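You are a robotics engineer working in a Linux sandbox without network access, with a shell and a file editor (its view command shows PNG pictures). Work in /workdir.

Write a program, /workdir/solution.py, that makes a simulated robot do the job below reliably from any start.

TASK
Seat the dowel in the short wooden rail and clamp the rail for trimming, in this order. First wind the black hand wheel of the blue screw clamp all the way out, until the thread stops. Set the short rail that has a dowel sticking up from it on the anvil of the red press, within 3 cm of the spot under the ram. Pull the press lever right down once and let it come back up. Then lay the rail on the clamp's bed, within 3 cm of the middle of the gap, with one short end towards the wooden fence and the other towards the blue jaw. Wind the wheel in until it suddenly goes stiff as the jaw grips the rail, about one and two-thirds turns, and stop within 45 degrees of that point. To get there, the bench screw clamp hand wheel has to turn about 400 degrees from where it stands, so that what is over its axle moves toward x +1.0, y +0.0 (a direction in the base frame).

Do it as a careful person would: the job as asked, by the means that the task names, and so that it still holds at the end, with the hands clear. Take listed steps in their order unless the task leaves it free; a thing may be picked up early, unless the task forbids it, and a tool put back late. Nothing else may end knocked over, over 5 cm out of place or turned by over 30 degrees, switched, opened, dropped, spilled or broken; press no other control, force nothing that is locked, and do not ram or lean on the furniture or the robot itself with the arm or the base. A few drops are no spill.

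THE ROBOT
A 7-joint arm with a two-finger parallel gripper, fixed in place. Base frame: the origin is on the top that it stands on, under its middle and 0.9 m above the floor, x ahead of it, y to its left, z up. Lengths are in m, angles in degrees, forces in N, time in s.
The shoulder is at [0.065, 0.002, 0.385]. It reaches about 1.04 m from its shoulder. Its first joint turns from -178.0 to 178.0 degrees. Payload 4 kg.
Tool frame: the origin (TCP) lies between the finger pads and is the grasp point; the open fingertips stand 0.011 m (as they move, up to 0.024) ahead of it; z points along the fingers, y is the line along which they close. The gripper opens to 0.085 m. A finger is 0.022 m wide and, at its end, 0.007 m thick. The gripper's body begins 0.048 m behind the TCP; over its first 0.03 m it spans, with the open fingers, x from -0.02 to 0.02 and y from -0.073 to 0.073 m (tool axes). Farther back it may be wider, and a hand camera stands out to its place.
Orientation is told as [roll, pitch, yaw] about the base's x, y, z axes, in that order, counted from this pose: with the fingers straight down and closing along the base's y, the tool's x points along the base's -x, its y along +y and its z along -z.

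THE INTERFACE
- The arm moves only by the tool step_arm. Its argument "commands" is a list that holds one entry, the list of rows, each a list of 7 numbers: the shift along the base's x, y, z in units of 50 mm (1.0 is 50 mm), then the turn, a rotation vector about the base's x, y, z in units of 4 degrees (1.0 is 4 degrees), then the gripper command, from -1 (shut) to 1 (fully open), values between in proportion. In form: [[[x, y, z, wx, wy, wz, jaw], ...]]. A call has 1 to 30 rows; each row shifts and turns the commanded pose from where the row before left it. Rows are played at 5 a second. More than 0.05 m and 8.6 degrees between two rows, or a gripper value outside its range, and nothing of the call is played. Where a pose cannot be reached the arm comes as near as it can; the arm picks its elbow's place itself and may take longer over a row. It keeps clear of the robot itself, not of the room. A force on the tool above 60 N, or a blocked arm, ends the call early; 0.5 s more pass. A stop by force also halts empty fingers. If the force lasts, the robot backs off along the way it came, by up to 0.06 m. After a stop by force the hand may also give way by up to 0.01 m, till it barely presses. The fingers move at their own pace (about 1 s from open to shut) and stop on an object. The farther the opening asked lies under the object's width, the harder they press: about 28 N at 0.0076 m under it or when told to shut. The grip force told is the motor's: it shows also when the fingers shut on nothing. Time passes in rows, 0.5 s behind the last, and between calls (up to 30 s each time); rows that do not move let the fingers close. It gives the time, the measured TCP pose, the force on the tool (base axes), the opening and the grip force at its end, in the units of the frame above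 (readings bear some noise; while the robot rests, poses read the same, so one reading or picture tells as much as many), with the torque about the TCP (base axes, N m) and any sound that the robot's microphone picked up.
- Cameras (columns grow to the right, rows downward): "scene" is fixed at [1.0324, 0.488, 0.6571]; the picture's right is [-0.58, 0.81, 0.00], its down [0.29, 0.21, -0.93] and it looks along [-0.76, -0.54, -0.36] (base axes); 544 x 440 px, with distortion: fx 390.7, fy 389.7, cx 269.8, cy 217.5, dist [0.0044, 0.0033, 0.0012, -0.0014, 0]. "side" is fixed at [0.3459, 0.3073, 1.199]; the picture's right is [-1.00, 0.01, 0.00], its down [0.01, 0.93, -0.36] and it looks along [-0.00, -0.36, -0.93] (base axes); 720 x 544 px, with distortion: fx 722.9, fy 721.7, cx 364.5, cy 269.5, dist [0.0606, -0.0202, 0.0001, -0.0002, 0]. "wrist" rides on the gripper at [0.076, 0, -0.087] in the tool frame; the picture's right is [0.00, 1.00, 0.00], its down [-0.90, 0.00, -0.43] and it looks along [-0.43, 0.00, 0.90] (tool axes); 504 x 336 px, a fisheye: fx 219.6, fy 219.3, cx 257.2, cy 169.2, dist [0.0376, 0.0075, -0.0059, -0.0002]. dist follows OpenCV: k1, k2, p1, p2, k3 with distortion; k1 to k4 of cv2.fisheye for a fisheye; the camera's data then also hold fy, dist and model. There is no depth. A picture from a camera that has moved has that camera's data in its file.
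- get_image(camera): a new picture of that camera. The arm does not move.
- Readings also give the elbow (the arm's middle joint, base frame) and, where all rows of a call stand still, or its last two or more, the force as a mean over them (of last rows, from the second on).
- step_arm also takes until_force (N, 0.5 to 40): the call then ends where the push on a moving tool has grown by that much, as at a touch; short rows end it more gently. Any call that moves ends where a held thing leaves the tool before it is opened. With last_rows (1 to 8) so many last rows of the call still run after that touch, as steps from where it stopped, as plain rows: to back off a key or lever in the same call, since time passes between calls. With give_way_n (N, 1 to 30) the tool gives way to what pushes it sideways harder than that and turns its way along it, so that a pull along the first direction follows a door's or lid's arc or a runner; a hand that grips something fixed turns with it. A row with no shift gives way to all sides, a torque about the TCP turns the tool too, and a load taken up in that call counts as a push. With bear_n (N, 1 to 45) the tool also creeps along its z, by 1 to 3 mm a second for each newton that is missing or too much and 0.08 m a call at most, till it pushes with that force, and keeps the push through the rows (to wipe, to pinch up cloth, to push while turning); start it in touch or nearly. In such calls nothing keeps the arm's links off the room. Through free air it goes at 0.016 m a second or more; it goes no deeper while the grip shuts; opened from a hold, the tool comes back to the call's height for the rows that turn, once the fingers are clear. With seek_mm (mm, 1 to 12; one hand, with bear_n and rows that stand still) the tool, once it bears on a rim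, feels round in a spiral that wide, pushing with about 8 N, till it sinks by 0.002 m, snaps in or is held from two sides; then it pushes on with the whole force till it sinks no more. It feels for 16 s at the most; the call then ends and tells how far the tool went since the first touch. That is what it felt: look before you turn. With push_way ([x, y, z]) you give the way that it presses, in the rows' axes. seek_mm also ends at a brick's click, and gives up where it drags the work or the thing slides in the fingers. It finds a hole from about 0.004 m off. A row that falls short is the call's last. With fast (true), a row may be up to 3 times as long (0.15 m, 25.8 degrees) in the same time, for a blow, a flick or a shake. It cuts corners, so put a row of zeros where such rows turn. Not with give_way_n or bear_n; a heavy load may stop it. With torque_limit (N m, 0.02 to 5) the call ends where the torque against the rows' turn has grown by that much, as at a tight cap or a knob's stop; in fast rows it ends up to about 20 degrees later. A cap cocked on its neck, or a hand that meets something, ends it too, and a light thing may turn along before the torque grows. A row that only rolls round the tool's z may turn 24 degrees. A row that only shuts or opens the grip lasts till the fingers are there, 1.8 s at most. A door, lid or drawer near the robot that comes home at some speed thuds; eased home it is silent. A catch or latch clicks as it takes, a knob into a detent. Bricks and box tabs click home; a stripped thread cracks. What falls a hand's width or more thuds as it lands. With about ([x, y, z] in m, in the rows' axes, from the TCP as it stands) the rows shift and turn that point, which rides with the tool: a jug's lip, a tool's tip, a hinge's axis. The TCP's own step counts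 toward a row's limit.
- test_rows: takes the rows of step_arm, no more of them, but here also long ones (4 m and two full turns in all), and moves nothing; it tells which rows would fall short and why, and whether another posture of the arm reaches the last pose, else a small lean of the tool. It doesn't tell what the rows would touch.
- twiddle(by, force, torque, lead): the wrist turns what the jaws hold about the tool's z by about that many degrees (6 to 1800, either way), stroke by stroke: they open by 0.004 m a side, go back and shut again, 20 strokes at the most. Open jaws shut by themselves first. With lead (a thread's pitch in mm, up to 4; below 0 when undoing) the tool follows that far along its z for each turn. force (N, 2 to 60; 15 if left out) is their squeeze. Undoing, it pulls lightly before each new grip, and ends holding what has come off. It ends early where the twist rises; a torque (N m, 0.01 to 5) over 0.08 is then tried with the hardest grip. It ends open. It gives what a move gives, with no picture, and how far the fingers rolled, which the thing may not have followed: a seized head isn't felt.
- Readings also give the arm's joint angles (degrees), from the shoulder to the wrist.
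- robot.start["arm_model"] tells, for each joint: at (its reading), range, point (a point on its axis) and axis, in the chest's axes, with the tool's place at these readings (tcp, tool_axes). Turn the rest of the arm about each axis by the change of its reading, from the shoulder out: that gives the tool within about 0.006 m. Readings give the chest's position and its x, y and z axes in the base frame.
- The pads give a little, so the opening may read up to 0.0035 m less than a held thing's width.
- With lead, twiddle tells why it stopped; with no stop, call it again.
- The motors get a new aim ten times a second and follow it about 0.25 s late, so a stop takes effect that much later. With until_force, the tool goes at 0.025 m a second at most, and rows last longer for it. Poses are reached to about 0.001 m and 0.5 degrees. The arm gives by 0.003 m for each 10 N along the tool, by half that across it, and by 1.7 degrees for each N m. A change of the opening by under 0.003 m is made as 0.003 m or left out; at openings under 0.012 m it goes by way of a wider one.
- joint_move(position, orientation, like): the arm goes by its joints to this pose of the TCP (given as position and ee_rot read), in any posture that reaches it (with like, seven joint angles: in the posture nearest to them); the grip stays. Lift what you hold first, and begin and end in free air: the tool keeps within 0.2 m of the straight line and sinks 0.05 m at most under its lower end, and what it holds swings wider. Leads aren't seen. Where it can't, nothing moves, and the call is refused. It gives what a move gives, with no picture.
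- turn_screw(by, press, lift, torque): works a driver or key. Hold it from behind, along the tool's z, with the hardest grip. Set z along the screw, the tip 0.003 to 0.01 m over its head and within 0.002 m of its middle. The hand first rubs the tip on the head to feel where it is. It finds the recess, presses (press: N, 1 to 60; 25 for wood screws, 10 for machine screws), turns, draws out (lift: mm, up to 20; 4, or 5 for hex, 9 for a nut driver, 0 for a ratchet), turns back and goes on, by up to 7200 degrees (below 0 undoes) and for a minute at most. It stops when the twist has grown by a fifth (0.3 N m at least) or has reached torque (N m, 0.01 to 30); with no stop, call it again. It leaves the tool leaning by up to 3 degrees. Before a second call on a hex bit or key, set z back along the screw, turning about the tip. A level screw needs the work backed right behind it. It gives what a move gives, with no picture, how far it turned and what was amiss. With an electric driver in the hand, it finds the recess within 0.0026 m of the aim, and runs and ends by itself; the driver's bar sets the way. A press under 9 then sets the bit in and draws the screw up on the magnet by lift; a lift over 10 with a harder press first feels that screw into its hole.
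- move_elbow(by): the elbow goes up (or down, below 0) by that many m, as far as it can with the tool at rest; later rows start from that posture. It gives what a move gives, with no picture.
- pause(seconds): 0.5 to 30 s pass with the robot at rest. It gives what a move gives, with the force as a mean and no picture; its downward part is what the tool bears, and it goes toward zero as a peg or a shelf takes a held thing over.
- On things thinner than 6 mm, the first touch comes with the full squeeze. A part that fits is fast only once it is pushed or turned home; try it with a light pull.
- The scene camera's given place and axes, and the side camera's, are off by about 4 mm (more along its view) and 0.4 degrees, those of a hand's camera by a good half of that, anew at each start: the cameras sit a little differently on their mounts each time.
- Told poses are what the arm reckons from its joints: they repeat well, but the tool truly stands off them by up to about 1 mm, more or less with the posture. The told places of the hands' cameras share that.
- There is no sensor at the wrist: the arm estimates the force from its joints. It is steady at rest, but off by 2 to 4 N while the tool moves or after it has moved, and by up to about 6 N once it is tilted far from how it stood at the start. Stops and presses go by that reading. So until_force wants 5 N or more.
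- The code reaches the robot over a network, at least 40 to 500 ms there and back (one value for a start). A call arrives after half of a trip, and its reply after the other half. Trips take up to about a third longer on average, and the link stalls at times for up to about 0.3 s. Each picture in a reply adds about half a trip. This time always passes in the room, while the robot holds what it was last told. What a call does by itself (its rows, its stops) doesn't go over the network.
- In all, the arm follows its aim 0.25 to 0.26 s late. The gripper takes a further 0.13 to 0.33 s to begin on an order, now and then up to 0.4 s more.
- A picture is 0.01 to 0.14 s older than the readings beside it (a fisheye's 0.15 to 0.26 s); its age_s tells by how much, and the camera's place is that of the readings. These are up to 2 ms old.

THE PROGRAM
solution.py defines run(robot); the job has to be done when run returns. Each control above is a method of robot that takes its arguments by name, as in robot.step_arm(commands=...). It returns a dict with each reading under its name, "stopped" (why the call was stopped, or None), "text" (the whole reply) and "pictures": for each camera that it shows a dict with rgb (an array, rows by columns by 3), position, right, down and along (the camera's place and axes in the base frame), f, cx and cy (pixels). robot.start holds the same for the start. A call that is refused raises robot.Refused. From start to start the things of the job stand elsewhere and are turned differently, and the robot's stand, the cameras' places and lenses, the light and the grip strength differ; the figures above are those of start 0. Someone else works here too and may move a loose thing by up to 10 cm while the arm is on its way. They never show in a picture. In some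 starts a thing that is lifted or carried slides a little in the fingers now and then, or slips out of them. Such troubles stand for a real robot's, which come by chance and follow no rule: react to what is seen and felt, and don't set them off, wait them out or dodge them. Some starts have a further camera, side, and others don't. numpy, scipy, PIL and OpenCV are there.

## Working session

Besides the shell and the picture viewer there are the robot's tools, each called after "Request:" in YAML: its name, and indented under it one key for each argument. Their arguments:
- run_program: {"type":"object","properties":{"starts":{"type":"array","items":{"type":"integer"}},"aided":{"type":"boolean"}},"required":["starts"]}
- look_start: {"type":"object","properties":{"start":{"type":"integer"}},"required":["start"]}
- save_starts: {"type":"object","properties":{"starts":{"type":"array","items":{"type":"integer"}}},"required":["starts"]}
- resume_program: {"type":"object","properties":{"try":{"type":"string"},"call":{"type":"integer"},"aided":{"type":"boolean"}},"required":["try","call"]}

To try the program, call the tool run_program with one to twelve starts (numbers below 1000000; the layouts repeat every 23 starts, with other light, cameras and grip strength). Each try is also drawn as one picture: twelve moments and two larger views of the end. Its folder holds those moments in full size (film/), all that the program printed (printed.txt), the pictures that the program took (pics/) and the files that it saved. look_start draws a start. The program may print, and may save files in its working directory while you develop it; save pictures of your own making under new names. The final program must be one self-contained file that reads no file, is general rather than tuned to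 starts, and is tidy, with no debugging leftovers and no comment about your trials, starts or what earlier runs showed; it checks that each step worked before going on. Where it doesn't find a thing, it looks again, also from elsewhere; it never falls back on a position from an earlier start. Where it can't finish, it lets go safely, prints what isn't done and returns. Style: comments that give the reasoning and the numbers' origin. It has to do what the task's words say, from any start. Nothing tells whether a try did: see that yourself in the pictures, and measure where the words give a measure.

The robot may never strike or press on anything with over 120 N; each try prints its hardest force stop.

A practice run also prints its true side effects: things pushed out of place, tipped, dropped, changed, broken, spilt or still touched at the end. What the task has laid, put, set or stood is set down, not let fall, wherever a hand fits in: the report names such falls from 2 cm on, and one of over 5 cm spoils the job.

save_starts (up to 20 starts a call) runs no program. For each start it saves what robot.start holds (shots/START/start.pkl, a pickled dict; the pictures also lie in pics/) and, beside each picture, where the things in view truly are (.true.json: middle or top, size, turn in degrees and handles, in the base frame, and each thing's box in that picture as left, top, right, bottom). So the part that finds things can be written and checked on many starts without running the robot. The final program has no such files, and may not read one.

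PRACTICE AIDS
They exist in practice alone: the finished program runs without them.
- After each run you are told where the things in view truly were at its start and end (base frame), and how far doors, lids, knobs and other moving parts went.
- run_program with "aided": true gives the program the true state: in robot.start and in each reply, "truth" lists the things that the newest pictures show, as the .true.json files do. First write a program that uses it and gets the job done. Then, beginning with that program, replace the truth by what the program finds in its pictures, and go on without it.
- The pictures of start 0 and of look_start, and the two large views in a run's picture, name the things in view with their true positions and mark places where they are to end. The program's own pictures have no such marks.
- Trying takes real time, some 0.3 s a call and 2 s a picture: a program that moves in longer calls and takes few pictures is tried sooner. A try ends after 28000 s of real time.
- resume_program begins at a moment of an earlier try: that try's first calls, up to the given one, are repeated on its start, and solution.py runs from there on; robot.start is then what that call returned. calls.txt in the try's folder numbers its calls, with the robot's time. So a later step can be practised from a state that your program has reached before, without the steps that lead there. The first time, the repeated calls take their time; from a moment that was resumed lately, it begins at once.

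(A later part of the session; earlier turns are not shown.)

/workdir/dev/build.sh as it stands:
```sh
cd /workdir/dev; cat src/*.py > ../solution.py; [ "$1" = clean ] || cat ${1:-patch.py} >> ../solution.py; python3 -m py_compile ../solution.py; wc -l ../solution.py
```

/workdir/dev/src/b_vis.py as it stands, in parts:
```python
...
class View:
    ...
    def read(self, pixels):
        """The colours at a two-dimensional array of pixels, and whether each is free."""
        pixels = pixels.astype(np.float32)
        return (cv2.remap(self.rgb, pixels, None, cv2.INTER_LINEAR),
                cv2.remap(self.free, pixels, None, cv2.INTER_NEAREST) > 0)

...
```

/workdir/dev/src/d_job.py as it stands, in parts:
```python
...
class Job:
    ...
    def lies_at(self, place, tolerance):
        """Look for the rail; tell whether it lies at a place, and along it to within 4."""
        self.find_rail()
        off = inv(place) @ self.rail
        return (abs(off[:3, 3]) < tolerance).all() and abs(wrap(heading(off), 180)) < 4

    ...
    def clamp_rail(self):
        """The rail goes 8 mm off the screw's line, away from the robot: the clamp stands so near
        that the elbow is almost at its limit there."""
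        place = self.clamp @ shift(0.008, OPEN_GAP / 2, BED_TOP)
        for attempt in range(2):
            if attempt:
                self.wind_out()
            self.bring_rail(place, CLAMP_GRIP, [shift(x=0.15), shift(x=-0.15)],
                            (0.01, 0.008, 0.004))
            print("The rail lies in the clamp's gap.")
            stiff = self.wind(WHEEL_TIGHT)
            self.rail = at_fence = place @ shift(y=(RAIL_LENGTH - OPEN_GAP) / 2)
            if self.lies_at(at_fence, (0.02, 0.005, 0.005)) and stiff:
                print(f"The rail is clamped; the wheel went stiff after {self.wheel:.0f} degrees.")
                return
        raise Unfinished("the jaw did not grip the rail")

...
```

```bash
cd /workdir/dev && cat src/a_geo.py src/c_arm.py
```

```text
"""Seat the dowel in the short rail with the press, then clamp the rail for trimming.

The wrist camera finds the clamp, the press and the rail by fitting block models of them to the
edges in its pictures. The same models tell which grips and paths are clear. Lengths are in m,
angles in degrees, forces in N. A pose is a 4 x 4 matrix in the base frame unless said otherwise.
"""
from collections import namedtuple
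from itertools import product

import cv2
import numpy as np
from numpy.linalg import inv, norm
from scipy.spatial.transform import Rotation


class Unfinished(Exception):
    """A step of the job cannot be done."""


# ---------------------------------------------------------------------------------------- poses

def shift(x=0.0, y=0.0, z=0.0):
    pose = np.eye(4)
    pose[:3, 3] = x, y, z
    return pose


def spin(vector):
    """The turn by a rotation vector."""
    pose = np.eye(4)
    pose[:3, :3] = cv2.Rodrigues(np.radians(np.asarray(vector, float)))[0]
    return pose


def turn(axis, angle):
    return spin(angle * np.eye(3)["xyz".index(axis)])


def flat(x, y, yaw, z=0.0):
    return shift(x, y, z) @ turn("z", yaw)


def apply(pose, points):
    return np.asarray(points) @ pose[:3, :3].T + pose[:3, 3]


def heading(pose):
    return np.degrees(np.arctan2(pose[1, 0], pose[0, 0]))


def wrap(angle, period=360.0):
    return (angle + period / 2) % period - period / 2


def difference(start, end):
    """The shift and the rotation vector, in base axes, that lead from one pose to another."""
    rotation = Rotation.from_matrix(end[:3, :3] @ start[:3, :3].T)
    return end[:3, 3] - start[:3, 3], rotation.as_rotvec(degrees=True)


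def apart(start, end):
    """The distance and the angle between two poses."""
    return tuple(norm(part) for part in difference(start, end))


def steps(poses, length, angle):
    """Poses along the straight lines through the given ones, no farther apart than asked."""
    path = []
    for start, end in zip(poses, poses[1:]):
        move, rotation = difference(start, end)
        count = max(1, int(np.ceil(max(norm(move) / length, norm(rotation) / angle) - 1e-6)))
        for share in np.arange(1, count + 1) / count:
            pose = spin(share * rotation) @ start
            pose[:3, 3] = start[:3, 3] + share * move
            path.append(pose)
    return path


def hand(x, y, z, lean=0.0):
    """The tool at a point of some frame: fingers down and closing along x, camera on the +y side,
    and the wrist leaning over towards +y."""
    fingers_down = np.array([[0.0, 1, 0, 0], [1, 0, 0, 0], [0, 0, -1, 0], [0, 0, 0, 1]])
    return shift(x, y, z) @ turn("x", -lean) @ fingers_down


# --------------------------------------------------------------------------------------- models
# Sizes were measured by triangulation in wrist pictures and are good to about 1 mm.

# A block with rounded edges. Its colour names the contrast by which its edges are looked for.
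Part = namedtuple("Part", "pose half bevel colour")

RAIL_WIDTH, RAIL_LENGTH, RAIL_HEIGHT = 0.06, 0.11, 0.03
DOWEL_RADIUS, DOWEL_STARTED, DOWEL_SEATED = 0.005, 0.022, 0.006  # heights over the rail
BED_TOP, ANVIL_TOP = 0.018, 0.03
AXLE_HEIGHT = 0.042
OPEN_GAP = 0.1233           # from the fence to the jaw with the wheel right out
LEAD = 0.008 / 360          # the jaw's travel for each degree of the wheel
JAW_TO_WHEEL = 0.2436       # from the jaw's face to the middle of the wheel's rim
WHEEL_WIDTH = 0.071         # across the flats of its ten-sided rim
LEVER_LENGTH = 0.233        # from the pivot to the middle of the knob
LEVER_REST = 7.0            # it leans back by this much at rest
KNOB_WIDTH = 0.032


def block(frame, xs, ys, zs, colour=None, bevel=0.0):
    """A block between these limits; a single number is a half width about zero."""
    low, high = np.array([s if np.ndim(s) else (-s, s) for s in (xs, ys, zs)]).T
    return Part(frame @ shift(*(low + high) / 2), (high - low) / 2, bevel, colour)


def bolt_tabs(frame, side, ys):
    """The steel angles that hold a fixture down: a foot with a bolt, and an upright."""
    return [block(frame @ shift(sign * (side + out), y), half, 0.011, (0, top))
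            for sign, y in product((-1, 1), ys)
            for out, half, top in ((0.011, 0.011, 0.01), (0.002, 0.002, 0.022))]


def gap_at(wheel):
    return OPEN_GAP - LEAD * wheel


def wheel_frame(clamp, wheel):
    """The middle of the hand wheel, wound in by so many degrees from its outer stop."""
    return clamp @ shift(0, gap_at(wheel) + JAW_TO_WHEEL, AXLE_HEIGHT)


def clamp_parts(clamp, wheel):
    """The clamp's frame lies on the bench under the fence's face, with y along the screw."""
    jaw, hub = clamp @ shift(y=gap_at(wheel)), wheel_frame(clamp, wheel)
    return [block(jaw, 0.05, (0, 0.012), (0.02, 0.056), "blue", 0.002),
            block(clamp, 0.025, (0.19, 0.22), (0.01, 0.066), "blue", 0.003),         # nut
            block(clamp, 0.11, (-0.03, 0.23), (0, BED_TOP), "wood"),
            block(clamp, 0.11, (-0.03, 0), (BED_TOP, 0.06), "wood"),                 # fence
            block(hub, 0.007, (0.012 - JAW_TO_WHEEL, 0), 0.007, "steel", 0.007),     # screw
            block(hub, 0.037, 0.008, 0.037),                                         # rim
            block(hub, 0.034, (0, 0.052), 0.034),                                    # peg's sweep
            *bolt_tabs(clamp, 0.11, (-0.005, 0.205))]


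def lever_frame(press, angle):
    """The lever's pivot, with z along the lever when it is pulled down by this angle."""
    return press @ shift(-0.05, -0.03, 0.23) @ turn("x", LEVER_REST - angle)


def press_parts(press):
    """The press's frame lies on the bench under the ram, with y towards its open front."""
    lever = lever_frame(press, 0)
    return [block(press, 0.07, (-0.16, 0.07), (0, ANVIL_TOP), "red", 0.005),
            block(press, 0.03, (-0.16, -0.085), (0.02, 0.27), "red", 0.006),         # column
            block(press, 0.035, (-0.085, 0.025), (0.19, 0.27), "red", 0.006),        # head
            block(press, 0.0125, 0.0125, (0.11, 0.33)),                              # ram
            block(lever, 0.015, 0.016, 0.016),                                       # hub
            block(lever, 0.0075, 0.0075, (0, LEVER_LENGTH), None, 0.0075),
            block(lever @ shift(z=LEVER_LENGTH), KNOB_WIDTH / 2, KNOB_WIDTH / 2, 0.018),
            *bolt_tabs(press, 0.07, (-0.135, 0.045))]


def rail_parts(rail, dowel):
    """The rail's frame lies in the middle of its underside, with y along its length."""
    return [block(rail, RAIL_WIDTH / 2, RAIL_LENGTH / 2, (0, RAIL_HEIGHT), "wood"),
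            block(rail @ shift(z=RAIL_HEIGHT), DOWEL_RADIUS, DOWEL_RADIUS, (0, dowel))]


def finger_parts(opening):
    """The gripper's front in the tool frame, after the sizes given for it. The fingers swing on
    links of 0.057 m, which takes their tips from 0.011 m ahead to 0.024 m as they shut."""
    face = opening / 2
    tip = np.sqrt(0.057 ** 2 - (face - 0.005) ** 2) - 0.032
    parts = [block(np.eye(4), 0.02, 0.03, (-0.078, -0.062))]
    for side in (np.eye(4), turn("z", 180)):
        parts += [block(side, 0.011, (face, face + 0.008), (tip - 0.036, tip)),
                  block(side, 0.016, (face - 0.002, face + 0.024), (-0.048, tip - 0.036)),
                  block(side, 0.02, (0.6 * face, 0.073), (-0.078, -0.048))]
    return parts


# Behind the fingers: the gripper's housing, the camera, and the module over the camera.
HAND_BODY = [block(np.eye(4), (-0.056, 0.04), 0.04, (-0.14, -0.078)),
             block(np.eye(4), (0.04, 0.105), 0.022, (-0.13, -0.075)),
             block(np.eye(4), (-0.045, 0.085), 0.046, (-0.19, -0.14))]

# What the arm stands on: its plate, its own column and the mast beside it.
STAND = [block(np.eye(4), (-0.1, 0.12), (-0.127, 0.22), (0, 0.095)),
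         block(shift(0.06), 0.05, 0.05, (0, 0.3), None, 0.05),
         block(shift(-0.062, 0.177), 0.03, 0.03, (0, 1.2), None, 0.03)]


def skin(parts, spacing):
    """Points all over the surfaces of these parts."""
    points = []
    for part in parts:
        ticks = [np.linspace(-h, h, 1 + int(np.ceil(2 * h / spacing))) for h in part.half]
        grid = np.stack(np.meshgrid(*ticks), -1).reshape(-1, 3)
        points.append(apply(part.pose, grid[np.isclose(abs(grid), part.half).any(1)]))
    return np.vstack(points)


def distances(points, parts):
    """How far each point is from the nearest of these parts; below zero inside one."""
    nearest = np.full(len(points), np.inf)
    for part in parts:
        beyond = abs(apply(inv(part.pose), points)) - part.half + part.bevel
        signed = norm(np.maximum(beyond, 0), axis=1) + np.minimum(beyond.max(1), 0)
        nearest = np.minimum(nearest, signed - part.bevel)
    return nearest


def hidden(points, eye, parts):
    """Which points have one of these parts between them and the eye."""
    result = np.zeros(len(points), bool)
    for part in parts:
        into = inv(part.pose)
        start = apply(into, points)
        ray = apply(into, eye) - start + 1e-12
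        limits = np.stack([(-part.half - start) / ray, (part.half - start) / ray])
        enter, leave = limits.min(0).max(1), limits.max(0).min(1)
        result |= (enter < leave) & (leave > 0.01) & (enter < 1)
    return result


# ------------------------------------------------------------------------------------------ arm

# Link lengths from the arm's model; the small sideways offsets of its joints are left out.
SHOULDER = np.array([0.06, 0.0, 0.3847])
UPPER_ARM, FOREARM, WRIST_TO_TCP = 0.4208, 0.3144, 0.3095
LINK_RADIUS = 0.048
OPEN = 0.085
LEVEL_TOOL = np.diag([-1.0, 1, -1])  # the tool's axes where roll, pitch and yaw read zero

# The joints' ranges less a margin. The sixth is also kept off zero, where the wrist is singular.
JOINT_RANGES = np.array([(-170, 170), (-120, 120), (-1, 1), (12, 144), (-165, 165), (5, 112),
                         (-165, 165)])


def posture(tool):
    """The joint angles for a tool pose with the elbow straight up, where it is clear of the room,
    and points along the forearm and wrist. None if that is out of range."""
    wrist = apply(tool, (0, 0, -WRIST_TO_TCP))
    line = wrist - SHOULDER
    span = norm(line)
    bend = (span ** 2 - UPPER_ARM ** 2 - FOREARM ** 2) / (2 * UPPER_ARM * FOREARM)
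    if abs(bend) > 1:
        return None
    lift = (span ** 2 + UPPER_ARM ** 2 - FOREARM ** 2) / (2 * UPPER_ARM * span)
    swing, tilt, bend = np.degrees([np.arctan2(line[1], line[0]),
                                    np.arccos(line[2] / span) - np.arccos(lift), np.arccos(bend)])
    forearm = turn("z", swing) @ turn("y", tilt + bend)
    rest = inv(forearm) @ tool
    joints = np.array([swing, tilt, 0, bend, *np.degrees([-np.arctan2(rest[1, 2], rest[0, 2]),
                                                          np.arccos(np.clip(rest[2, 2], -1, 1)),
                                                          np.arctan2(rest[2, 1], rest[2, 0])])])
    if (joints < JOINT_RANGES[:, 0]).any() or (joints > JOINT_RANGES[:, 1]).any():
        return None
    links = np.vstack([np.linspace(wrist - FOREARM * forearm[:3, 2], wrist, 12),
                       np.linspace(wrist, apply(tool, (0, 0, -0.16)), 6)])
    return joints, links


def room(poses, opening, obstacles, load=()):
    """The least distance from the obstacles that the arm, the hand and its load (parts in the
    tool frame) keep on the straight lines through these poses. Below zero where it cannot go."""
    path = poses[:1] + steps(poses, 0.015, 6)
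    postures = [posture(tool) for tool in path]
    if any(p is None for p in postures):
        return -1.0
    front, body = skin([*finger_parts(opening), *load], 0.014), skin(HAND_BODY, 0.02)
    # The housing and the links are known less well than the fingers, so they get 4 mm more.
    groups = ((np.vstack([apply(tool, front) for tool in path]), 0.0),
              (np.vstack([apply(tool, body) for tool in path]), 0.004),
              (np.vstack([links for _, links in postures]), LINK_RADIUS + 0.004))
    return min(min(distances(points, obstacles).min(), points[:, 2].min()) - girth
               for points, girth in groups)


class Arm:
    """The robot's controls in terms of poses. Rows count from the commanded pose, so that is
    kept track of as `aim`."""

    def __init__(self, robot):
        self.robot, self.reading = robot, robot.start
        self.aim, self.opening = self.tool, OPEN

    @property
    def tool(self):
        pose = shift(*self.reading["position"])
        rotation = Rotation.from_euler("xyz", self.reading["ee_rot"], degrees=True)
        pose[:3, :3] = rotation.as_matrix() @ LEVEL_TOOL
        return pose

    @property
    def width(self):
        return self.reading["grip_width"]

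    @property
    def force(self):
        return np.array(self.reading["force"])

    def follow(self, poses, speed=0.15, rate=35.0, **guards):
        """Go through the poses at so many m and degrees a second; tell why if it ends early."""
        path = steps([self.aim, *poses], speed / 5, rate / 5)
        for first in range(0, len(path), 30):
            part, rows = [self.aim, *path[first:first + 30]], []
            for start, end in zip(part, part[1:]):
                move, rotation = difference(start, end)
                rows.append(np.r_[move / 0.05, rotation / 4, 2 * self.opening / OPEN - 1].tolist())
            self.reading = self.robot.step_arm(commands=[rows], **guards)
            if self.reading["stopped"]:
                self.aim = self.tool
                return self.reading["stopped"]
            self.aim = part[-1]
        return None

    def feel(self, poses):
        """Go slowly through the poses; tell whether it got there without touching anything.
        The force reading wanders by up to 6 N, so 12 N is taken for a touch."""
        stopped = self.follow(poses, speed=0.025, rate=15, until_force=12)
        return not stopped or apart(self.tool, poses[-1])[0] < 0.002

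    def grip(self, opening):
        """Set the fingers and wait for them; a second row makes up for one that was cut short."""
        self.opening = opening
        if self.follow([self.aim]):
            self.follow([self.aim])

    def swing_to(self, pose):
        """Go by the joints to a pose, in the posture with the elbow up."""
        reached = posture(pose)
        if reached is None:
            return False
        angles = Rotation.from_matrix(pose[:3, :3] @ LEVEL_TOOL).as_euler("xyz", degrees=True)
        try:
            self.reading = self.robot.joint_move(position=pose[:3, 3].tolist(),
                                                 orientation=angles.tolist(),
                                                 like=reached[0].tolist())
        except self.robot.Refused:
            return False
        self.aim = self.tool if self.reading["stopped"] else pose
        return not self.reading["stopped"]

    def raise_elbow(self):
        """Left to itself the elbow drifts sideways, towards the wall or into a joint's limit."""
        if abs(self.reading["joint angles"][2]) > 8:
            self.swing_to(self.aim)

    def picture(self):
        """A wrist picture at rest: the picture is up to 0.26 s old and the arm 0.25 s late."""
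        self.reading = self.robot.pause(seconds=0.5)
        return self.robot.get_image(camera="wrist")["pictures"]["wrist"]
```

```bash
cd /workdir/dev && cat src/b_vis.py; cat patch.py; cat drop.py; cat force.py
```

```text
# --------------------------------------------------------------------------------------- vision

# Mixes of red, green and blue that are higher on a part than on what lies around it. Pale wood
# is both brighter and less orange than the bench. The mixes are linear, so that a blurred edge
# is steepest where it truly lies.
CONTRAST = {"blue": (-0.6, 0.0, 0.6), "steel": (-0.6, 0.0, 0.6), "red": (0.7, -1.4, 0.7),
            "wood": (-1.0, 2.0, 0.0)}
CLEAR_EDGE = 0.08   # a step over 2 px, as a share of the brightness; the grain makes about 0.02


class View:
    """A wrist picture, with the camera's pose and the part of it that the hand leaves free."""

    def __init__(self, picture, tool, opening, mount):
        self.rgb = cv2.GaussianBlur(picture["rgb"].astype(np.float32), (0, 0), 0.7)
        self.told = np.eye(4)
        self.told[:3] = np.transpose([picture[k] for k in ("right", "down", "along", "position")])
        self.pose = self.told @ mount
        self.focal = np.array([picture["f"], picture["fy"]])
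        self.centre = np.array([picture["cx"], picture["cy"]])
        self.distortion = np.r_[picture["dist"][3::-1], 1.0]
        rows, columns = self.rgb.shape[:2]
        free = np.zeros((rows, columns), np.uint8)
        cv2.circle(free, (columns // 2, rows // 2), columns // 2 - 4, 1, -1)  # the lens's circle
        for part in finger_parts(opening):
            outline = self.pixels(apply(tool, skin([part], 0.02)))
            cv2.fillConvexPoly(free, cv2.convexHull(outline.round().astype(np.int32)), 0)
        self.free = cv2.erode(free, np.ones((7, 7)), borderValue=0).astype(np.float32)

    @property
    def eye(self):
        return self.pose[:3, 3]

    def pixels(self, points, pose=None):
        """Where points show, by OpenCV's fisheye model."""
        local = apply(inv(self.pose if pose is None else pose), points)
        across = norm(local[..., :2], axis=-1, keepdims=True) + 1e-12
        angle = np.arctan2(across, local[..., 2:])
        bent = angle * np.polyval(self.distortion, np.minimum(angle, 1.4) ** 2)
        return local[..., :2] / across * bent * self.focal + self.centre

    def read(self, pixels):
        """The colours at a two-dimensional array of pixels, and whether each is free."""
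        pixels = pixels.astype(np.float32)
        return (cv2.remap(self.rgb, pixels, None, cv2.INTER_LINEAR),
                cv2.remap(self.free, pixels, None, cv2.INTER_NEAREST) > 0)

    def cylinder(self, frame, radius, ends):
        """The mask of the pixels covered by a cylinder along a frame's z."""
        angles = np.radians(np.arange(0, 360, 20))
        rims = [(radius * np.cos(a), radius * np.sin(a), z) for a, z in product(angles, ends)]
        hull = cv2.convexHull((16 * self.pixels(apply(frame, rims))).round().astype(np.int32))
        return cv2.fillConvexPoly(np.zeros(self.free.shape, np.uint8), hull, 1, shift=4) > 0


def outline(part, eye):
    """Points every 6 mm on a part's outline as seen from the eye, in the part's frame, each with
    the edge's direction and the way out. A wooden top is lit better than its sides, so all of
    its edges show."""
    eye = apply(inv(part.pose), eye)
    rows = []
    for axis, signs in product(range(3), product((-1, 1), repeat=2)):
        along, side = np.eye(3)[axis], np.insert(signs, axis, 0)
        corner = side * (part.half - part.bevel)
        out = np.cross(along, eye - corner)
        out *= np.sign(out @ side) / norm(out)
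        if (out * side).min() < 0:
            if part.colour != "wood" or side[2] < 1:
                continue
            out = side * (1.0, 1.0, 0.0)
        length = part.half[axis] - part.bevel - 0.003
        for place in np.linspace(-length, length, max(0, int(length / 0.003))):
            rows.append((corner + part.bevel * out + place * along, along, out))
    return np.reshape(rows, (-1, 3, 3)).transpose(1, 0, 2)


# Edges found for a part: its points, where they show, the edges' normals there, how far off they
# are in px, and a weight from 0 to 1 for how clear each is.
Match = namedtuple("Match", "points pixels normals offsets weights")


def match(view, part, others, reach):
    """Look up to `reach` px to both sides of a part's outline for the edge that belongs to it."""
    local, along, out = outline(part, view.eye)
    points = apply(part.pose, local)
    pixels = view.pixels(points)
    tangents = view.pixels(apply(part.pose, local + 1e-4 * along)) - pixels
    tangents /= norm(tangents, axis=1, keepdims=True)
    normals = tangents[:, ::-1] * (1, -1)
    outward = view.pixels(apply(part.pose, local + 1e-4 * out)) - pixels
    normals *= np.sign((normals * outward).sum(1, keepdims=True))
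    ticks = np.arange(-reach - 1.5, reach + 1.6, 0.5)
    lines = pixels[:, None] + ticks[:, None] * normals[:, None]
    colours, free = zip(*(view.read(lines + k * tangents[:, None]) for k in (-1.5, 0, 1.5)))
    colours = np.mean(colours, 0)
    level = colours @ CONTRAST[part.colour]
    fall = (level[:, :-4] - level[:, 4:]) / (colours.mean((1, 2))[:, None] + 10)
    before, here, after = fall[:, :-2], fall[:, 1:-1], fall[:, 2:]
    ticks = ticks[3:-3]
    peaks = np.where((here > before) & (here >= after), here, 0).clip(0)
    best = np.arange(len(points)), (peaks * np.exp(-0.5 * (ticks / reach) ** 2)).argmax(1)
    curve = np.minimum((before - 2 * here + after)[best], -1e-9)
    offsets = ticks[best[1]] + (0.25 * (before - after)[best] / curve).clip(-0.5, 0.5)
    weights = np.minimum(peaks[best] / CLEAR_EDGE, 1) ** 2
    seen = free[1][:, len(ticks) // 2 + 3] & ~hidden(points, view.eye, others)
    weights *= free[1][best[0], best[1] + 3]
    found = Match(local, pixels + offsets[:, None] * normals, normals, offsets, weights)
    return Match(*(column[seen] for column in found))


def matches(views, parts, others, reach):
    return [(view, index, match(view, part, parts[:index] + parts[index + 1:] + others, reach))
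            for view in views for index, part in enumerate(parts) if part.colour]


def support(views, parts, others):
    """The share of the visible outline that lies on a clear edge, and how many points that is."""
    found = [m for _, _, m in matches(views, parts, others, 3)]
    hits = np.concatenate([m.weights * (abs(m.offsets) < 1.5) for m in found])
    return hits.sum() / max(len(hits), 1), len(hits)


def mount_error(values):
    return shift(*values[:3]) @ spin(values[3:])


def fit(views, build, guess, spread, others, reaches, calibrate=False):
    """Vary the values from which `build` makes parts until their outlines lie on the edges.

    `spread` says how far each value may be expected to lie from the guess. With `calibrate`, the
    last six values are the error of the camera's mount. Each round looks less far for edges, and
    points that miss by much count less and less, so that grain and shadows do not pull.
    """
    guess, spread = np.array(guess, float), np.array(spread, float)
    values = guess.copy()
    for reach in reaches:
        found = matches(views, build(values), others, reach)
        weights = np.concatenate([m.weights for _, _, m in found])

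        def misses(trial):
            parts, result = build(trial), []
            for view, index, m in found:
                pose = view.told @ mount_error(trial[-6:]) if calibrate else None
                shown = view.pixels(apply(parts[index].pose, m.points), pose)
                result.append(((shown - m.pixels) * m.normals).sum(1))
            return np.concatenate(result)

        miss = misses(values)
        slopes = np.transpose([misses(values + d) - miss for d in np.diag(0.01 * spread)]) / 0.01
        change = np.zeros(len(values))
        for scale in np.geomspace(reach, reach / 4, 6):
            weighted = slopes.T * weights / (1 + ((miss + slopes @ change) / scale) ** 2)
            change = -np.linalg.solve(weighted @ slopes + np.eye(len(values)),
                                      weighted @ miss + (values - guess) / spread)
        values += change * spread
        if calibrate:
            for view in views:
                view.pose = view.told @ mount_error(values[-6:])
    return values


def plan_grid(centre, half, cell, z=0.0):
    """A square grid of points at one height, with x along its rows and y down its columns."""
    ticks = np.arange(-round(half / cell), round(half / cell) + 1) * cell
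    x, y = np.meshgrid(centre[0] + ticks, centre[1] + ticks)
    return np.dstack([x, y, np.full_like(x, z)])


def mean_over(image, region):
    """The image's mean over a weighted region, for each place of the region's middle."""
    kernel = (region / max(region.sum(), 1e-9)).astype(np.float32)
    return cv2.filter2D(image.astype(np.float32), -1, kernel, borderType=cv2.BORDER_CONSTANT)


def search_fixture(views, build, colour, height):
    """Rough guesses at a fixture's x, y and yaw, anywhere in reach, from where its paint shows.

    A point can be inside a painted part only if it has that colour in every picture that shows
    it. The fixture's section at one height is slid and turned over the map of such points. That
    cannot tell front from back, so the best guess from each 30 of yaw is given.
    """
    cell = 0.006
    grid, patch = plan_grid((0.2, 0), 0.9, cell, height), plan_grid((0, 0), 0.25, cell, height)
    painted, seen = np.ones(grid.shape[:2]), np.zeros(grid.shape[:2], bool)
    for view in views:
        colours, free = view.read(view.pixels(grid))
        share = colours @ CONTRAST[colour] / (colours.mean(2) + 10)  # paint has 0.3 and more
        painted = np.minimum(painted, np.where(free, ((share - 0.1) / 0.15).clip(0, 1), 1))
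        seen |= free

    def best_at(yaw):
        parts = [part for part in build(flat(0, 0, yaw)) if part.colour == colour]
        outside = distances(patch.reshape(-1, 3), parts).reshape(patch.shape[:2])
        score = (mean_over(painted * seen, outside < 0.002)
                 - mean_over(painted * seen, (outside > 0.006) & (outside < 0.03)))
        return score.max(), [*grid.reshape(-1, 3)[score.argmax(), :2], yaw]

    sectors = [max(map(best_at, range(yaw, yaw + 30, 5))) for yaw in range(-180, 180, 30)]
    return [guess for score, guess in sectors if score > max(0.05, 0.7 * max(sectors)[0])]


def find_fixture_in(views, build, colour, height):
    """A fixture's pose, or None. A true fit has 0.7 to 0.9 of its outline on edges, and a false
    one 0.45 at most."""
    best, found = 0.55, None
    for guess in search_fixture(views, build, colour, height):
        pose = flat(*fit(views, lambda values: build(flat(*values)), guess, (0.02, 0.02, 5), [],
                         (12, 8, 6, 4, 3, 2)))
        share, points = support(views, build(pose), [])
        if share > best and points > 100:
            best, found = share, pose
    return found


def search_rail(view, centre, half, floor, fixtures):
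    """The four best places near a centre where a rectangle of the rail's size is paler than its
    surroundings on all four sides. A side that faces the camera may show its lower edge better
    than its upper one, so both are tried."""
    cell, found = 0.0025, []
    size = round(RAIL_LENGTH / cell), round(RAIL_WIDTH / cell)
    for yaw in range(0, 180, 6):
        sides = []
        for z in (floor + RAIL_HEIGHT, floor):
            grid = apply(flat(*centre[:2], yaw), plan_grid((0, 0), half + 0.06, cell, z))
            colours, free = view.read(view.pixels(grid))
            pale = np.log(np.maximum(colours @ CONTRAST["wood"], 0) + 30)
            for axis, window in enumerate(((size[1] - 3, 2), (2, size[0] - 3))):
                rise = cv2.blur((np.roll(pale, -1, axis) - np.roll(pale, 1, axis)) * free, window)
                sides += [sign * np.roll(rise, sign * size[axis] // 2, axis) for sign in (1, -1)]
        sides = np.tanh(np.maximum(sides[:4], sides[4:]) / 0.1)
        score = sides.mean(0) + 0.5 * sides.min(0)
        score[norm(grid[..., :2] - centre[:2], axis=2) > half] = 0
        peaks = (score == cv2.dilate(score, np.ones((5, 5)))) & (score > 0.4)
        found += [(s, flat(*at[:2], yaw, floor)) for s, at in zip(score[peaks], grid[peaks])]
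    best = []
    for _, pose in sorted(found, key=lambda item: -item[0]):
        if (len(best) < 4 and all(norm((pose - other)[:3, 3]) > 0.012 for other in best)
                and could_lie(pose, fixtures)):
            best.append(pose)
    return best


def could_lie(rail, fixtures):
    """Whether a rough, level pose has something under it and its top in the open."""
    top = skin([block(rail @ shift(z=RAIL_HEIGHT), RAIL_WIDTH / 2, RAIL_LENGTH / 2, 0)], 0.01)
    rests = rail[2, 3] == 0 or distances(rail[None, :3, 3], fixtures)[0] < 0.01
    return rests and distances(top, fixtures).min() > -0.004


def dowel_shows(view, rail, dowel):
    """The beech dowel is 0.4 to 0.7 times as pale as the rail's top around it."""
    top, pale = rail @ shift(z=RAIL_HEIGHT), view.rgb @ CONTRAST["wood"]
    inside = view.cylinder(top, DOWEL_RADIUS - 0.001, (0, dowel)) & (view.free > 0)
    around = view.cylinder(top, 0.014, [0]) & ~view.cylinder(top, DOWEL_RADIUS + 0.002, (0, dowel))
    return inside.any() and around.any() and 0 < pale[inside].mean() < 0.8 * np.median(pale[around])


def find_rail_in(view, centre, half, last, dowel, fixtures):
    """The pose of the rail with the dowel, near a centre or where it was last, or None."""
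    def refined(rough, spread, reaches):
        def pose_of(values):
            return rough @ shift(*values[:3]) @ spin(values[3:])

        pose = pose_of(fit([view], lambda values: rail_parts(pose_of(values), dowel), np.zeros(6),
                           spread, fixtures, reaches))
        body = rail_parts(pose, dowel)[:1]
        surface = skin(body, 0.01)
        overlap = -min(distances(surface, fixtures).min(), distances(solid, body).min(),
                       surface[:, 2].min())
        if overlap > 0.007 or not dowel_shows(view, pose, dowel):
            return 0.0, pose
        share, points = support([view], rail_parts(pose, dowel), fixtures)
        return share * min(1, points / 45), pose  # the top's outline alone has about 52 points

    floors, solid = (0.0, BED_TOP, ANVIL_TOP), skin(fixtures, 0.01)
    level = [pose for floor in floors for pose in search_rail(view, centre, half, floor, fixtures)]
    if last is not None:
        level += [pose for pose in (flat(*last[:2, 3], heading(last), z) for z in floors)
                  if could_lie(pose, fixtures)]
    # It nearly always lies level. After a fall it may rest with an end or a side on an edge,
    # which is 0.018 to 0.03 m high and so tips it by about 20.
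    askew = [flat(*pose[:2, 3], heading(pose), z) @ turn(axis, sign * 20) for pose in level
             for axis, z in (("x", 0.019), ("y", 0.011)) for sign in (-1, 1)]
    for roughs, spread, reaches in ((level, (0.01, 0.01, 1e-6, 1e-3, 1e-3, 5), (6, 4, 2, 2)),
                                    (level + askew, [0.01] * 3 + [10, 10, 5], (12, 8, 5, 3, 2))):
        quality, pose = max((refined(rough, spread, reaches) for rough in roughs),
                            key=lambda result: result[0], default=(0, None))
        if quality > 0.6:
            return pose
    return None


def sag_in(view, rail, dowel, fixtures):
    """How much lower than a level pose the held rail hangs, at its lowest corner. It can slide
    down between the pads, by their length at most, and tip about the line between them."""
    def build(values):
        return rail_parts(rail @ shift(*values[:3]) @ spin(values[3:]), dowel)

    fits = [build(fit([view], build, (0, 0, -slide, 0, 0, 0), (0.001, 0.003, 0.006, 5, 0.5, 0.5),
                      fixtures, (16, 10, 6, 4, 3))) for slide in (0, 0.008, 0.016, 0.024)]
    shares = [support([view], parts, fixtures)[0] for parts in fits]
    best = fits[np.argmax(shares) if max(shares) > shares[0] + 0.15 else 0]
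    return rail[2, 3] - skin(best[:1], RAIL_LENGTH)[:, 2].min()


def wheel_angle(view, hub, guess):
    """The wheel's angle, within half a turn of a guess, from the silhouette of its black crank
    peg. That is 0.008 m in radius, 0.026 m off the axle, and towards -x with the wheel right out.
    """
    axle, brightest = hub @ turn("x", -90), view.rgb.max(2)
    black = np.median(brightest[view.cylinder(axle, 0.03, [0.008])])
    blackness = np.where(brightest < 1.5 * black + 12, 1, -1)
    blackness[view.cylinder(axle, 0.039, (-0.008, 0.008))] = 0
    return max(guess + np.arange(-180, 180, 2), key=lambda angle: blackness[
        view.cylinder(axle @ turn("z", -angle) @ shift(-0.026), 0.008, (0.008, 0.052))].sum())




# ---- dev logging
import builtins as _b
_f = open('log.txt', 'w', buffering=1)
def _p(*a): _b.print(*a, file=_f)
def print(*a): _p(*a); _b.print(*a)
_run = run
class _Log:
    def __init__(s, robot):
        s.robot = robot; s.start = robot.start; s.Refused = robot.Refused; s.n = 0
    def __getattr__(s, name):
        f = getattr(s.robot, name)
        def call(**k):
            import sys
            r = f(**k); s.n += 1
            fr = sys._getframe(1); names = []
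            while fr and len(names) < 3:
                if not fr.f_code.co_name.startswith('<'): names.append(fr.f_code.co_name)
                fr = fr.f_back
            if name == 'get_image':
                _p(f'  #{s.n} pic', k['camera'], [(t['name'][-11:], t.get('now') if 'now' in t else (t.get('centre'), t.get('yaw'), t.get('tilt'))) for t in r.get('truth', []) if any(w in t['name'] for w in ('wheel', 'dowel'))])
            elif name != 'pause':
                _p(f'  #{s.n} {name[:5]}', '<'.join(names), r['clock'], r['position'], r['ee_rot'], 'F', r['force'], 'M', r['moment'], r['grip_width'], r['gripper_force'], [round(q) for q in r['joint angles']], r['stopped'] or '')
            return r
        return call
def _wrap(name):
    f = getattr(Job, name)
    def g(self, *a, **k):
        w0 = self.wheel; r = f(self, *a, **k)
        d = lambda P: None if P is None else (np.round(P[:3, 3], 4).tolist(), round(heading(P), 1), round(np.degrees(np.arccos(min(1, P[2, 2]))), 1))
        if name == 'survey': _p('  ==', name, d(self.clamp), d(self.press), round(self.wheel), np.r_[np.round(self.mount[:3, 3], 4), np.round(difference(np.eye(4), self.mount)[1], 2)])
        if name == 'see_rail': _p('  ==', name, r, d(self.rail))
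        if name == 'lever_state': _p('  ==', name, np.round(r, 1))
        if name == 'read_wheel': _p('  ==', name, round(self.wheel), 'counted', round(w0))
        return r
    setattr(Job, name, g)
for _n in ('survey', 'see_rail', 'read_wheel', 'lever_state'): _wrap(_n)
_sag = sag_in
def sag_in(*a):
    r = _sag(*a); _p('  == sag', round(r, 4)); return r
np.set_printoptions(suppress=True, linewidth=200)
def run(robot):
    _run(_Log(robot))


# ---- dev logging
import builtins as _b
_f = open('log.txt', 'w', buffering=1)
def _p(*a): _b.print(*a, file=_f)
def print(*a): _p(*a); _b.print(*a)
_run = run
class _Log:
    def __init__(s, robot):
        s.robot = robot; s.start = robot.start; s.Refused = robot.Refused; s.n = 0
    def __getattr__(s, name):
        f = getattr(s.robot, name)
        def call(**k):
            import sys
            r = f(**k); s.n += 1
            fr = sys._getframe(1); names = []
            while fr and len(names) < 3:
                if not fr.f_code.co_name.startswith('<'): names.append(fr.f_code.co_name)
                fr = fr.f_back
            if name == 'get_image':
                _p(f'  #{s.n} pic', k['camera'], [(t['name'][-11:], t.get('now') if 'now' in t else (t.get('centre'), t.get('yaw'), t.get('tilt'))) for t in r.get('truth', []) if any(w in t['name'] for w in ('wheel', 'dowel'))])
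            elif name != 'pause':
                _p(f'  #{s.n} {name[:5]}', '<'.join(names), r['clock'], r['position'], r['ee_rot'], 'F', r['force'], 'M', r['moment'], r['grip_width'], r['gripper_force'], [round(q) for q in r['joint angles']], r['stopped'] or '')
            return r
        return call
def _wrap(name):
    f = getattr(Job, name)
    def g(self, *a, **k):
        w0 = self.wheel; r = f(self, *a, **k)
        d = lambda P: None if P is None else (np.round(P[:3, 3], 4).tolist(), round(heading(P), 1), round(np.degrees(np.arccos(min(1, P[2, 2]))), 1))
        if name == 'survey': _p('  ==', name, d(self.clamp), d(self.press), round(self.wheel), np.r_[np.round(self.mount[:3, 3], 4), np.round(difference(np.eye(4), self.mount)[1], 2)])
        if name == 'see_rail': _p('  ==', name, r, d(self.rail))
        if name == 'lever_state': _p('  ==', name, np.round(r, 1))
        if name == 'read_wheel': _p('  ==', name, round(self.wheel), 'counted', round(w0))
        return r
    setattr(Job, name, g)
for _n in ('survey', 'see_rail', 'read_wheel', 'lever_state'): _wrap(_n)
_sag = sag_in
def sag_in(*a):
    r = _sag(*a); _p('  == sag', round(r, 4)); return r
np.set_printoptions(suppress=True, linewidth=200)
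def run(robot):
    _run(_Log(robot))
DROPS = {'press': [0.115, 0.095, 0.078], 'clamp': [0.137, 0.125, 0.114]}
_feel = Arm.feel
def _feel2(self, poses):
    import sys
    fr = sys._getframe(1)
    if fr.f_code.co_name == 'carry':
        job = fr.f_locals['self']; kind = 'press' if job.grip is PRESS_GRIP else 'clamp'
        if DROPS[kind]:
            d = DROPS[kind].pop(0); left = apart(self.aim, poses[-1])[0]
            d -= 0.008 if kind == 'clamp' else 0
            pose = self.aim.copy(); pose[:3, 3] = poses[-1][:3, 3] + (self.aim - poses[-1])[:3, 3] * d / left
            _feel(self, [pose]); _p('  == DROP', kind, d); self.grip(OPEN)
            return False
    return _feel(self, poses)
Arm.feel = _feel2


# ---- dev logging
import builtins as _b
_f = open('log.txt', 'w', buffering=1)
def _p(*a): _b.print(*a, file=_f)
def print(*a): _p(*a); _b.print(*a)
_run = run
class _Log:
    def __init__(s, robot):
        s.robot = robot; s.start = robot.start; s.Refused = robot.Refused; s.n = 0
    def __getattr__(s, name):
        f = getattr(s.robot, name)
        def call(**k):
            import sys
            r = f(**k); s.n += 1
            fr = sys._getframe(1); names = []
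            while fr and len(names) < 3:
                if not fr.f_code.co_name.startswith('<'): names.append(fr.f_code.co_name)
                fr = fr.f_back
            if name == 'get_image':
                _p(f'  #{s.n} pic', k['camera'], [(t['name'][-11:], t.get('now') if 'now' in t else (t.get('centre'), t.get('yaw'), t.get('tilt'))) for t in r.get('truth', []) if any(w in t['name'] for w in ('wheel', 'dowel'))])
            elif name != 'pause':
                _p(f'  #{s.n} {name[:5]}', '<'.join(names), r['clock'], r['position'], r['ee_rot'], 'F', r['force'], 'M', r['moment'], r['grip_width'], r['gripper_force'], [round(q) for q in r['joint angles']], r['stopped'] or '')
            return r
        return call
def _wrap(name):
    f = getattr(Job, name)
    def g(self, *a, **k):
        w0 = self.wheel; r = f(self, *a, **k)
        d = lambda P: None if P is None else (np.round(P[:3, 3], 4).tolist(), round(heading(P), 1), round(np.degrees(np.arccos(min(1, P[2, 2]))), 1))
        if name == 'survey': _p('  ==', name, d(self.clamp), d(self.press), round(self.wheel), np.r_[np.round(self.mount[:3, 3], 4), np.round(difference(np.eye(4), self.mount)[1], 2)])
        if name == 'see_rail': _p('  ==', name, r, d(self.rail))
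        if name == 'lever_state': _p('  ==', name, np.round(r, 1))
        if name == 'read_wheel': _p('  ==', name, round(self.wheel), 'counted', round(w0))
        return r
    setattr(Job, name, g)
for _n in ('survey', 'see_rail', 'read_wheel', 'lever_state'): _wrap(_n)
_sag = sag_in
def sag_in(*a):
    r = _sag(*a); _p('  == sag', round(r, 4)); return r
np.set_printoptions(suppress=True, linewidth=200)
def run(robot):
    _run(_Log(robot))

_choose = Job.choose_grip
def _choose2(self, wanted):
    global OTHER_GRIPS, DOWEL_GRIPS
    if getattr(self, '_done', 0) or self.dowel != DOWEL_STARTED: return _choose(self, wanted)
    keep = OTHER_GRIPS, DOWEL_GRIPS; far = (inv(self.clamp) @ self.rail)[0, 3] > .38
    OTHER_GRIPS = []; DOWEL_GRIPS = DOWEL_GRIPS[6:] if far else DOWEL_GRIPS
    try: r = _choose(self, DOWEL_GRIPS[0])
    finally: OTHER_GRIPS, DOWEL_GRIPS = keep
    return r
Job.choose_grip = _choose2
_carry = Job.carry
def _carry2(self, *a):
    self._done = 1
    return _carry(self, *a)
Job.carry = _carry2
```

```bash
cd /workdir/dev && python3 - <<'E'
p='src/d_job.py'; s=open(p).read()
s=s.replace("self.lies_at(at_fence, (0.02, 0.005, 0.005))","self.lies_at(at_fence, (0.02, 0.01, 0.005))")
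open(p,'w').write(s)
E
bash build.sh; awk 'length>100{print FILENAME": "FNR}' src/*.py; ls ../runs; cat moves.py
```

```text
1190 ../solution.py
003_start0
004_start0
005_start0
006_start0
007_start0
008_start0
008_start2
009_start0
009_start2
010_start10
010_start4
010_start8
010_start9
011_start1
011_start3
012_start11
012_start12
012_start3
012_start5
012_start6
012_start7
013_start11
013_start13
013_start14
013_start15
013_start16
013_start17
013_start18
013_start19
013_start20
013_start21
013_start22
013_start7
014_start10
014_start17
014_start19
"""jumps of the rail between pictures while not in the hand, and drops"""
import sys,re,numpy as np,glob,os
for d in sorted(glob.glob('/workdir/runs/'+sys.argv[1])):
    f=d+'/log.txt' if os.path.exists(d+'/log.txt') else d+'/printed.txt'
    L=open(f).read().replace('np.float64','').split('\n')
    sv=[l for l in L if '== survey' in l]
    if not sv: continue
    m=re.search(r'survey (\(.*?\)\))',sv[0]); c=eval(m.group(1)); a=np.radians(c[1]); R=np.array([[np.cos(a),np.sin(a)],[-np.sin(a),np.cos(a)]])
    B=lambda p:np.round(np.r_[R@(np.array(p[:2])-c[0][:2])+(.3,-.22),p[2]],3).tolist()
    last=None; held=False; ev=[]
    for l in L:
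        if '<carry' in l: held=True
        if 'left the tool' in l or 'leaves the tool' in l or 'slipped' in l: ev.append('DROP@'+l.split()[0])
        if ' pic wrist' in l:
            T=dict(eval(l.split('pic wrist')[1]))
            if 'arted dowel' in T:
                p=T['arted dowel']
                if last and not held and np.linalg.norm(np.subtract(p[0],last[0]))>.012: ev.append(f"{l.split()[0]} {B(last[0])}->{B(p[0])} yaw{p[1]-last[1]:+.0f}")
                last=p; held=False if 'carry' not in prev else True
        if re.match(r'\s+#\d+ (step|joint)',l): prev=l
    print(d.split('/')[-1],'picks',sum('feel<move_in' in l for l in L),*ev,sep='  ')
```

Request:
run_program:
  starts: [17]
  aided: true

```text
start 17: the program ran to its end; ended at 365 s after 207 calls; force stops 0; side effects: none; picture: runs/015_start17/film.png
truly, at the start (base frame, m): bench screw clamp hand wheel middle [0.11, 0.311, 0.04], turned to 400.0 degrees (shut 0.0, open 1800.0); rail with a started dowel middle [0.362, 0.392, 0.015], turned 135.0 degrees; press anvil top [0.509, 0.339, 0.03], turned -135.0 degrees; dowel press lever middle [0.506, 0.272, 0.348], turned to -0.0 degrees (shut 0.0, open 100.0); clamp bed top [0.329, 0.095, 0.018], turned -135.0 degrees
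truly, at the end (base frame, m): bench screw clamp hand wheel middle [0.116, 0.311, 0.045], turned to 603.6 degrees (shut 0.0, open 1800.0); rail with a started dowel middle [0.335, 0.102, 0.033], turned 135.0 degrees; press anvil top [0.509, 0.339, 0.03], turned -135.0 degrees; dowel press lever middle [0.506, 0.272, 0.348], turned to -0.0 degrees (shut 0.0, open 100.0); clamp bed top [0.329, 0.095, 0.018], turned -135.0 degrees; beech dowel middle [0.335, 0.102, 0.039], slid to 0.016 (shut 0.0, open 0.016); bench screw clamp jaw middle [0.249, 0.175, 0.039], slid to 0.0134 (shut 0.0, open 0.04); pine block with wet glue on its edge middle [0.495, -0.071, 0.019], turned 45.0 degrees; dowel press ram middle [0.509, 0.339, 0.22], slid to 0.0 (shut 0.0, open 0.056); plain pine block middle [0.566, -0.142, 0.019], turned 45.0 degrees
truly, parts that move: bench screw clamp hand wheel turns from 0 (shut) to 1800 (open) degrees: 400 at the start, -0 to 603.6 on the way, 603.6 at the end; dowel press lever turns from 0 (shut) to 100 (open) degrees: -0 at the start, -0 to 79.7 on the way, -0 at the end; dowel press ram slides from 0 (shut) to 56 (open) mm: -0 at the start, -0 to 44.6 on the way, 0 at the end; beech dowel slides from 0 (shut) to 16 (open) mm: 0 at the start, 0 to 16 on the way, 16 at the end; bench screw clamp jaw slides from 0 (shut) to 40 (open) mm: 8.9 at the start, 0 to 13.4 on the way, 13.4 at the end
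The wheel is wound out to its stop.
The rail lies under the ram.
The dowel is pressed home and the lever is back up.
The rail lies in the clamp's gap.
The rail is clamped; the wheel went stiff after 601 degrees.
Done.
```

```bash
cd /workdir/dev && python3 moves.py '015*'; python3 moves.py '013*17'; grep -n "see_rail\|pick\|sag" ../runs/015_start17/log.txt | cut -c1-200
```

```text
015_start17  picks  6
013_start17  picks  4  #122 [0.601, -0.124, 0.045]->[0.626, -0.142, 0.045] yaw-1
14:  == see_rail True ([0.3627, 0.3925, -0.0], np.float64(44.7), np.float64(0.0))
62:  == see_rail True ([0.363, 0.3926, -0.0], np.float64(45.1), np.float64(0.0))
63:  #65 step_ follow<travel<pick 109.7 [0.2994, 0.457, 0.1215] [0.1, -30.2, -45.0] F [-0.3, -0.4, -1.7] M [0.23, -0.1, 0.1] 0.0853 0.1 [82, 58, 10, 77, 20, 63, 48] 
66:  == see_rail True ([0.3637, 0.3921, -0.0], np.float64(45.1), np.float64(0.0))
67:  #69 step_ follow<grip<pick 114.7 [0.2992, 0.456, 0.1209] [0.1, -30.0, -45.0] F [-0.4, -0.2, -1.5] M [0.05, -0.05, -0.02] 0.0853 0.0 [77, 58, 0, 77, 28, 65, 42] 
68:  #70 step_ follow<move_in<pick 116.0 [0.3174, 0.4378, 0.0778] [0.1, -30.0, -45.0] F [-1.0, 0.1, -1.9] M [0.02, -0.04, 0.07] 0.0853 0.0 [75, 61, 1, 80, 30, 59, 40] 
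70:  #72 step_ follow<grip<pick 121.2 [0.3385, 0.4169, 0.0269] [0.1, -30.0, -45.0] F [-0.6, 0.4, -1.3] M [0.18, 0.03, 0.05] 0.06 35.8 [73, 65, 2, 82, 32, 52, 39] 
74:  == sag 0.0
82:  == see_rail True ([0.513, 0.3389, 0.03], np.float64(45.5), np.float64(0.0))
121:  == see_rail True ([0.5131, 0.3389, 0.03], np.float64(45.4), np.float64(0.0))
122:  #111 step_ follow<travel<pick 191.6 [0.4488, 0.4025, 0.1511] [0.1, -30.2, -44.9] F [0.0, -0.1, -2.0] M [0.1, 0.08, 0.03] 0.0848 0.0 [61, 55, 0, 76, 34, 63, 54] 
124:  == see_rail True ([0.5129, 0.3391, 0.03], np.float64(45.5), np.float64(0.0))
125:  #114 step_ follow<grip<pick 194.8 [0.4486, 0.4027, 0.1511] [0.1, -30.3, -44.9] F [0.0, -0.1, -2.0] M [0.1, 0.07, 0.03] 0.0848 0.2 [61, 55, 0, 76, 34, 63, 54] 
126:  #115 step_ follow<move_in<pick 196.0 [0.4668, 0.3849, 0.1073] [0.1, -30.3, -44.9] F [-1.1, 0.1, -0.8] M [0.14, -0.15, 0.24] 0.0848 0.1 [59, 59, 0, 78, 35, 57, 53] 
128:  #117 step_ follow<grip<pick 201.1 [0.4882, 0.3635, 0.0561] [0.1, -30.3, -44.6] F [-1.0, -1.2, -1.7] M [0.22, 0.0, 0.08] 0.06 35.1 [57, 64, 2, 79, 38, 50, 52] 
138:  == see_rail True ([0.3338, 0.3601, -0.0], np.float64(45.4), np.float64(0.0))
139:  #128 step_ follow<travel<pick 219.6 [0.3143, 0.3802, 0.1321] [-0.2, -14.9, -44.7] F [1.1, -0.3, -1.1] M [0.16, 0.24, -0.05] 0.0853 0.0 [64, 44, -2, 99, 23, 44, 52] 
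141:  == see_rail True ([0.3339, 0.3599, -0.0], np.float64(45.4), np.float64(0.0))
142:  #131 step_ follow<grip<pick 223.8 [0.3138, 0.3804, 0.1321] [-0.2, -14.8, -44.6] F [0.7, 0.8, -1.0] M [0.03, 0.28, -0.18] 0.0853 0.1 [64, 44, -2, 99, 23, 44, 52] 
143:  #132 step_ follow<move_in<pick 225.0 [0.323, 0.3717, 0.0835] [-0.3, -14.8, -44.7] F [-1.0, 0.7, -0.5] M [0.02, -0.05, -0.18] 0.0853 0.0 [64, 50, 0, 101, 23, 37, 52] 
145:  #134 step_ follow<grip<pick 230.1 [0.334, 0.3607, 0.0265] [-0.3, -14.8, -44.7] F [-0.4, -1.9, 0.0] M [0.41, 0.18, 0.21] 0.06 34.5 [64, 57, 2, 101, 25, 29, 50] 
149:  == sag 0.0007
158:  == see_rail True ([0.331, 0.1083, 0.018], np.float64(45.1), np.float64(0.0))
219:  == see_rail True ([0.3363, 0.1032, 0.018], np.float64(45.2), np.float64(0.0))
```

```bash
cd /workdir/dev && grep -n "==\|pic" ../runs/013_start17/log.txt | cut -c1-260 | tail -22; tail -22 ../runs/013_start17/log.txt | cut -c1-220; tail -15 ../runs/013_start17/calls.txt | cut -c1-200
```

```text
110 188.3 s get_image
111 191.1 s step_arm
112 192.2 s pause
113 192.4 s get_image
114 194.2 s step_arm
115 195.5 s step_arm
116 198.7 s step_arm
117 199.5 s step_arm
118 201.3 s step_arm
119 202.2 s step_arm
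120 203.1 s step_arm
121 204.2 s pause
122 204.3 s get_image
123 207.4 s step_arm
124 208.9 s step_armgrep: ../runs/013_start17/log.txt: No such file or directory
tail: cannot open '../runs/013_start17/log.txt' for reading: No such file or directory
```

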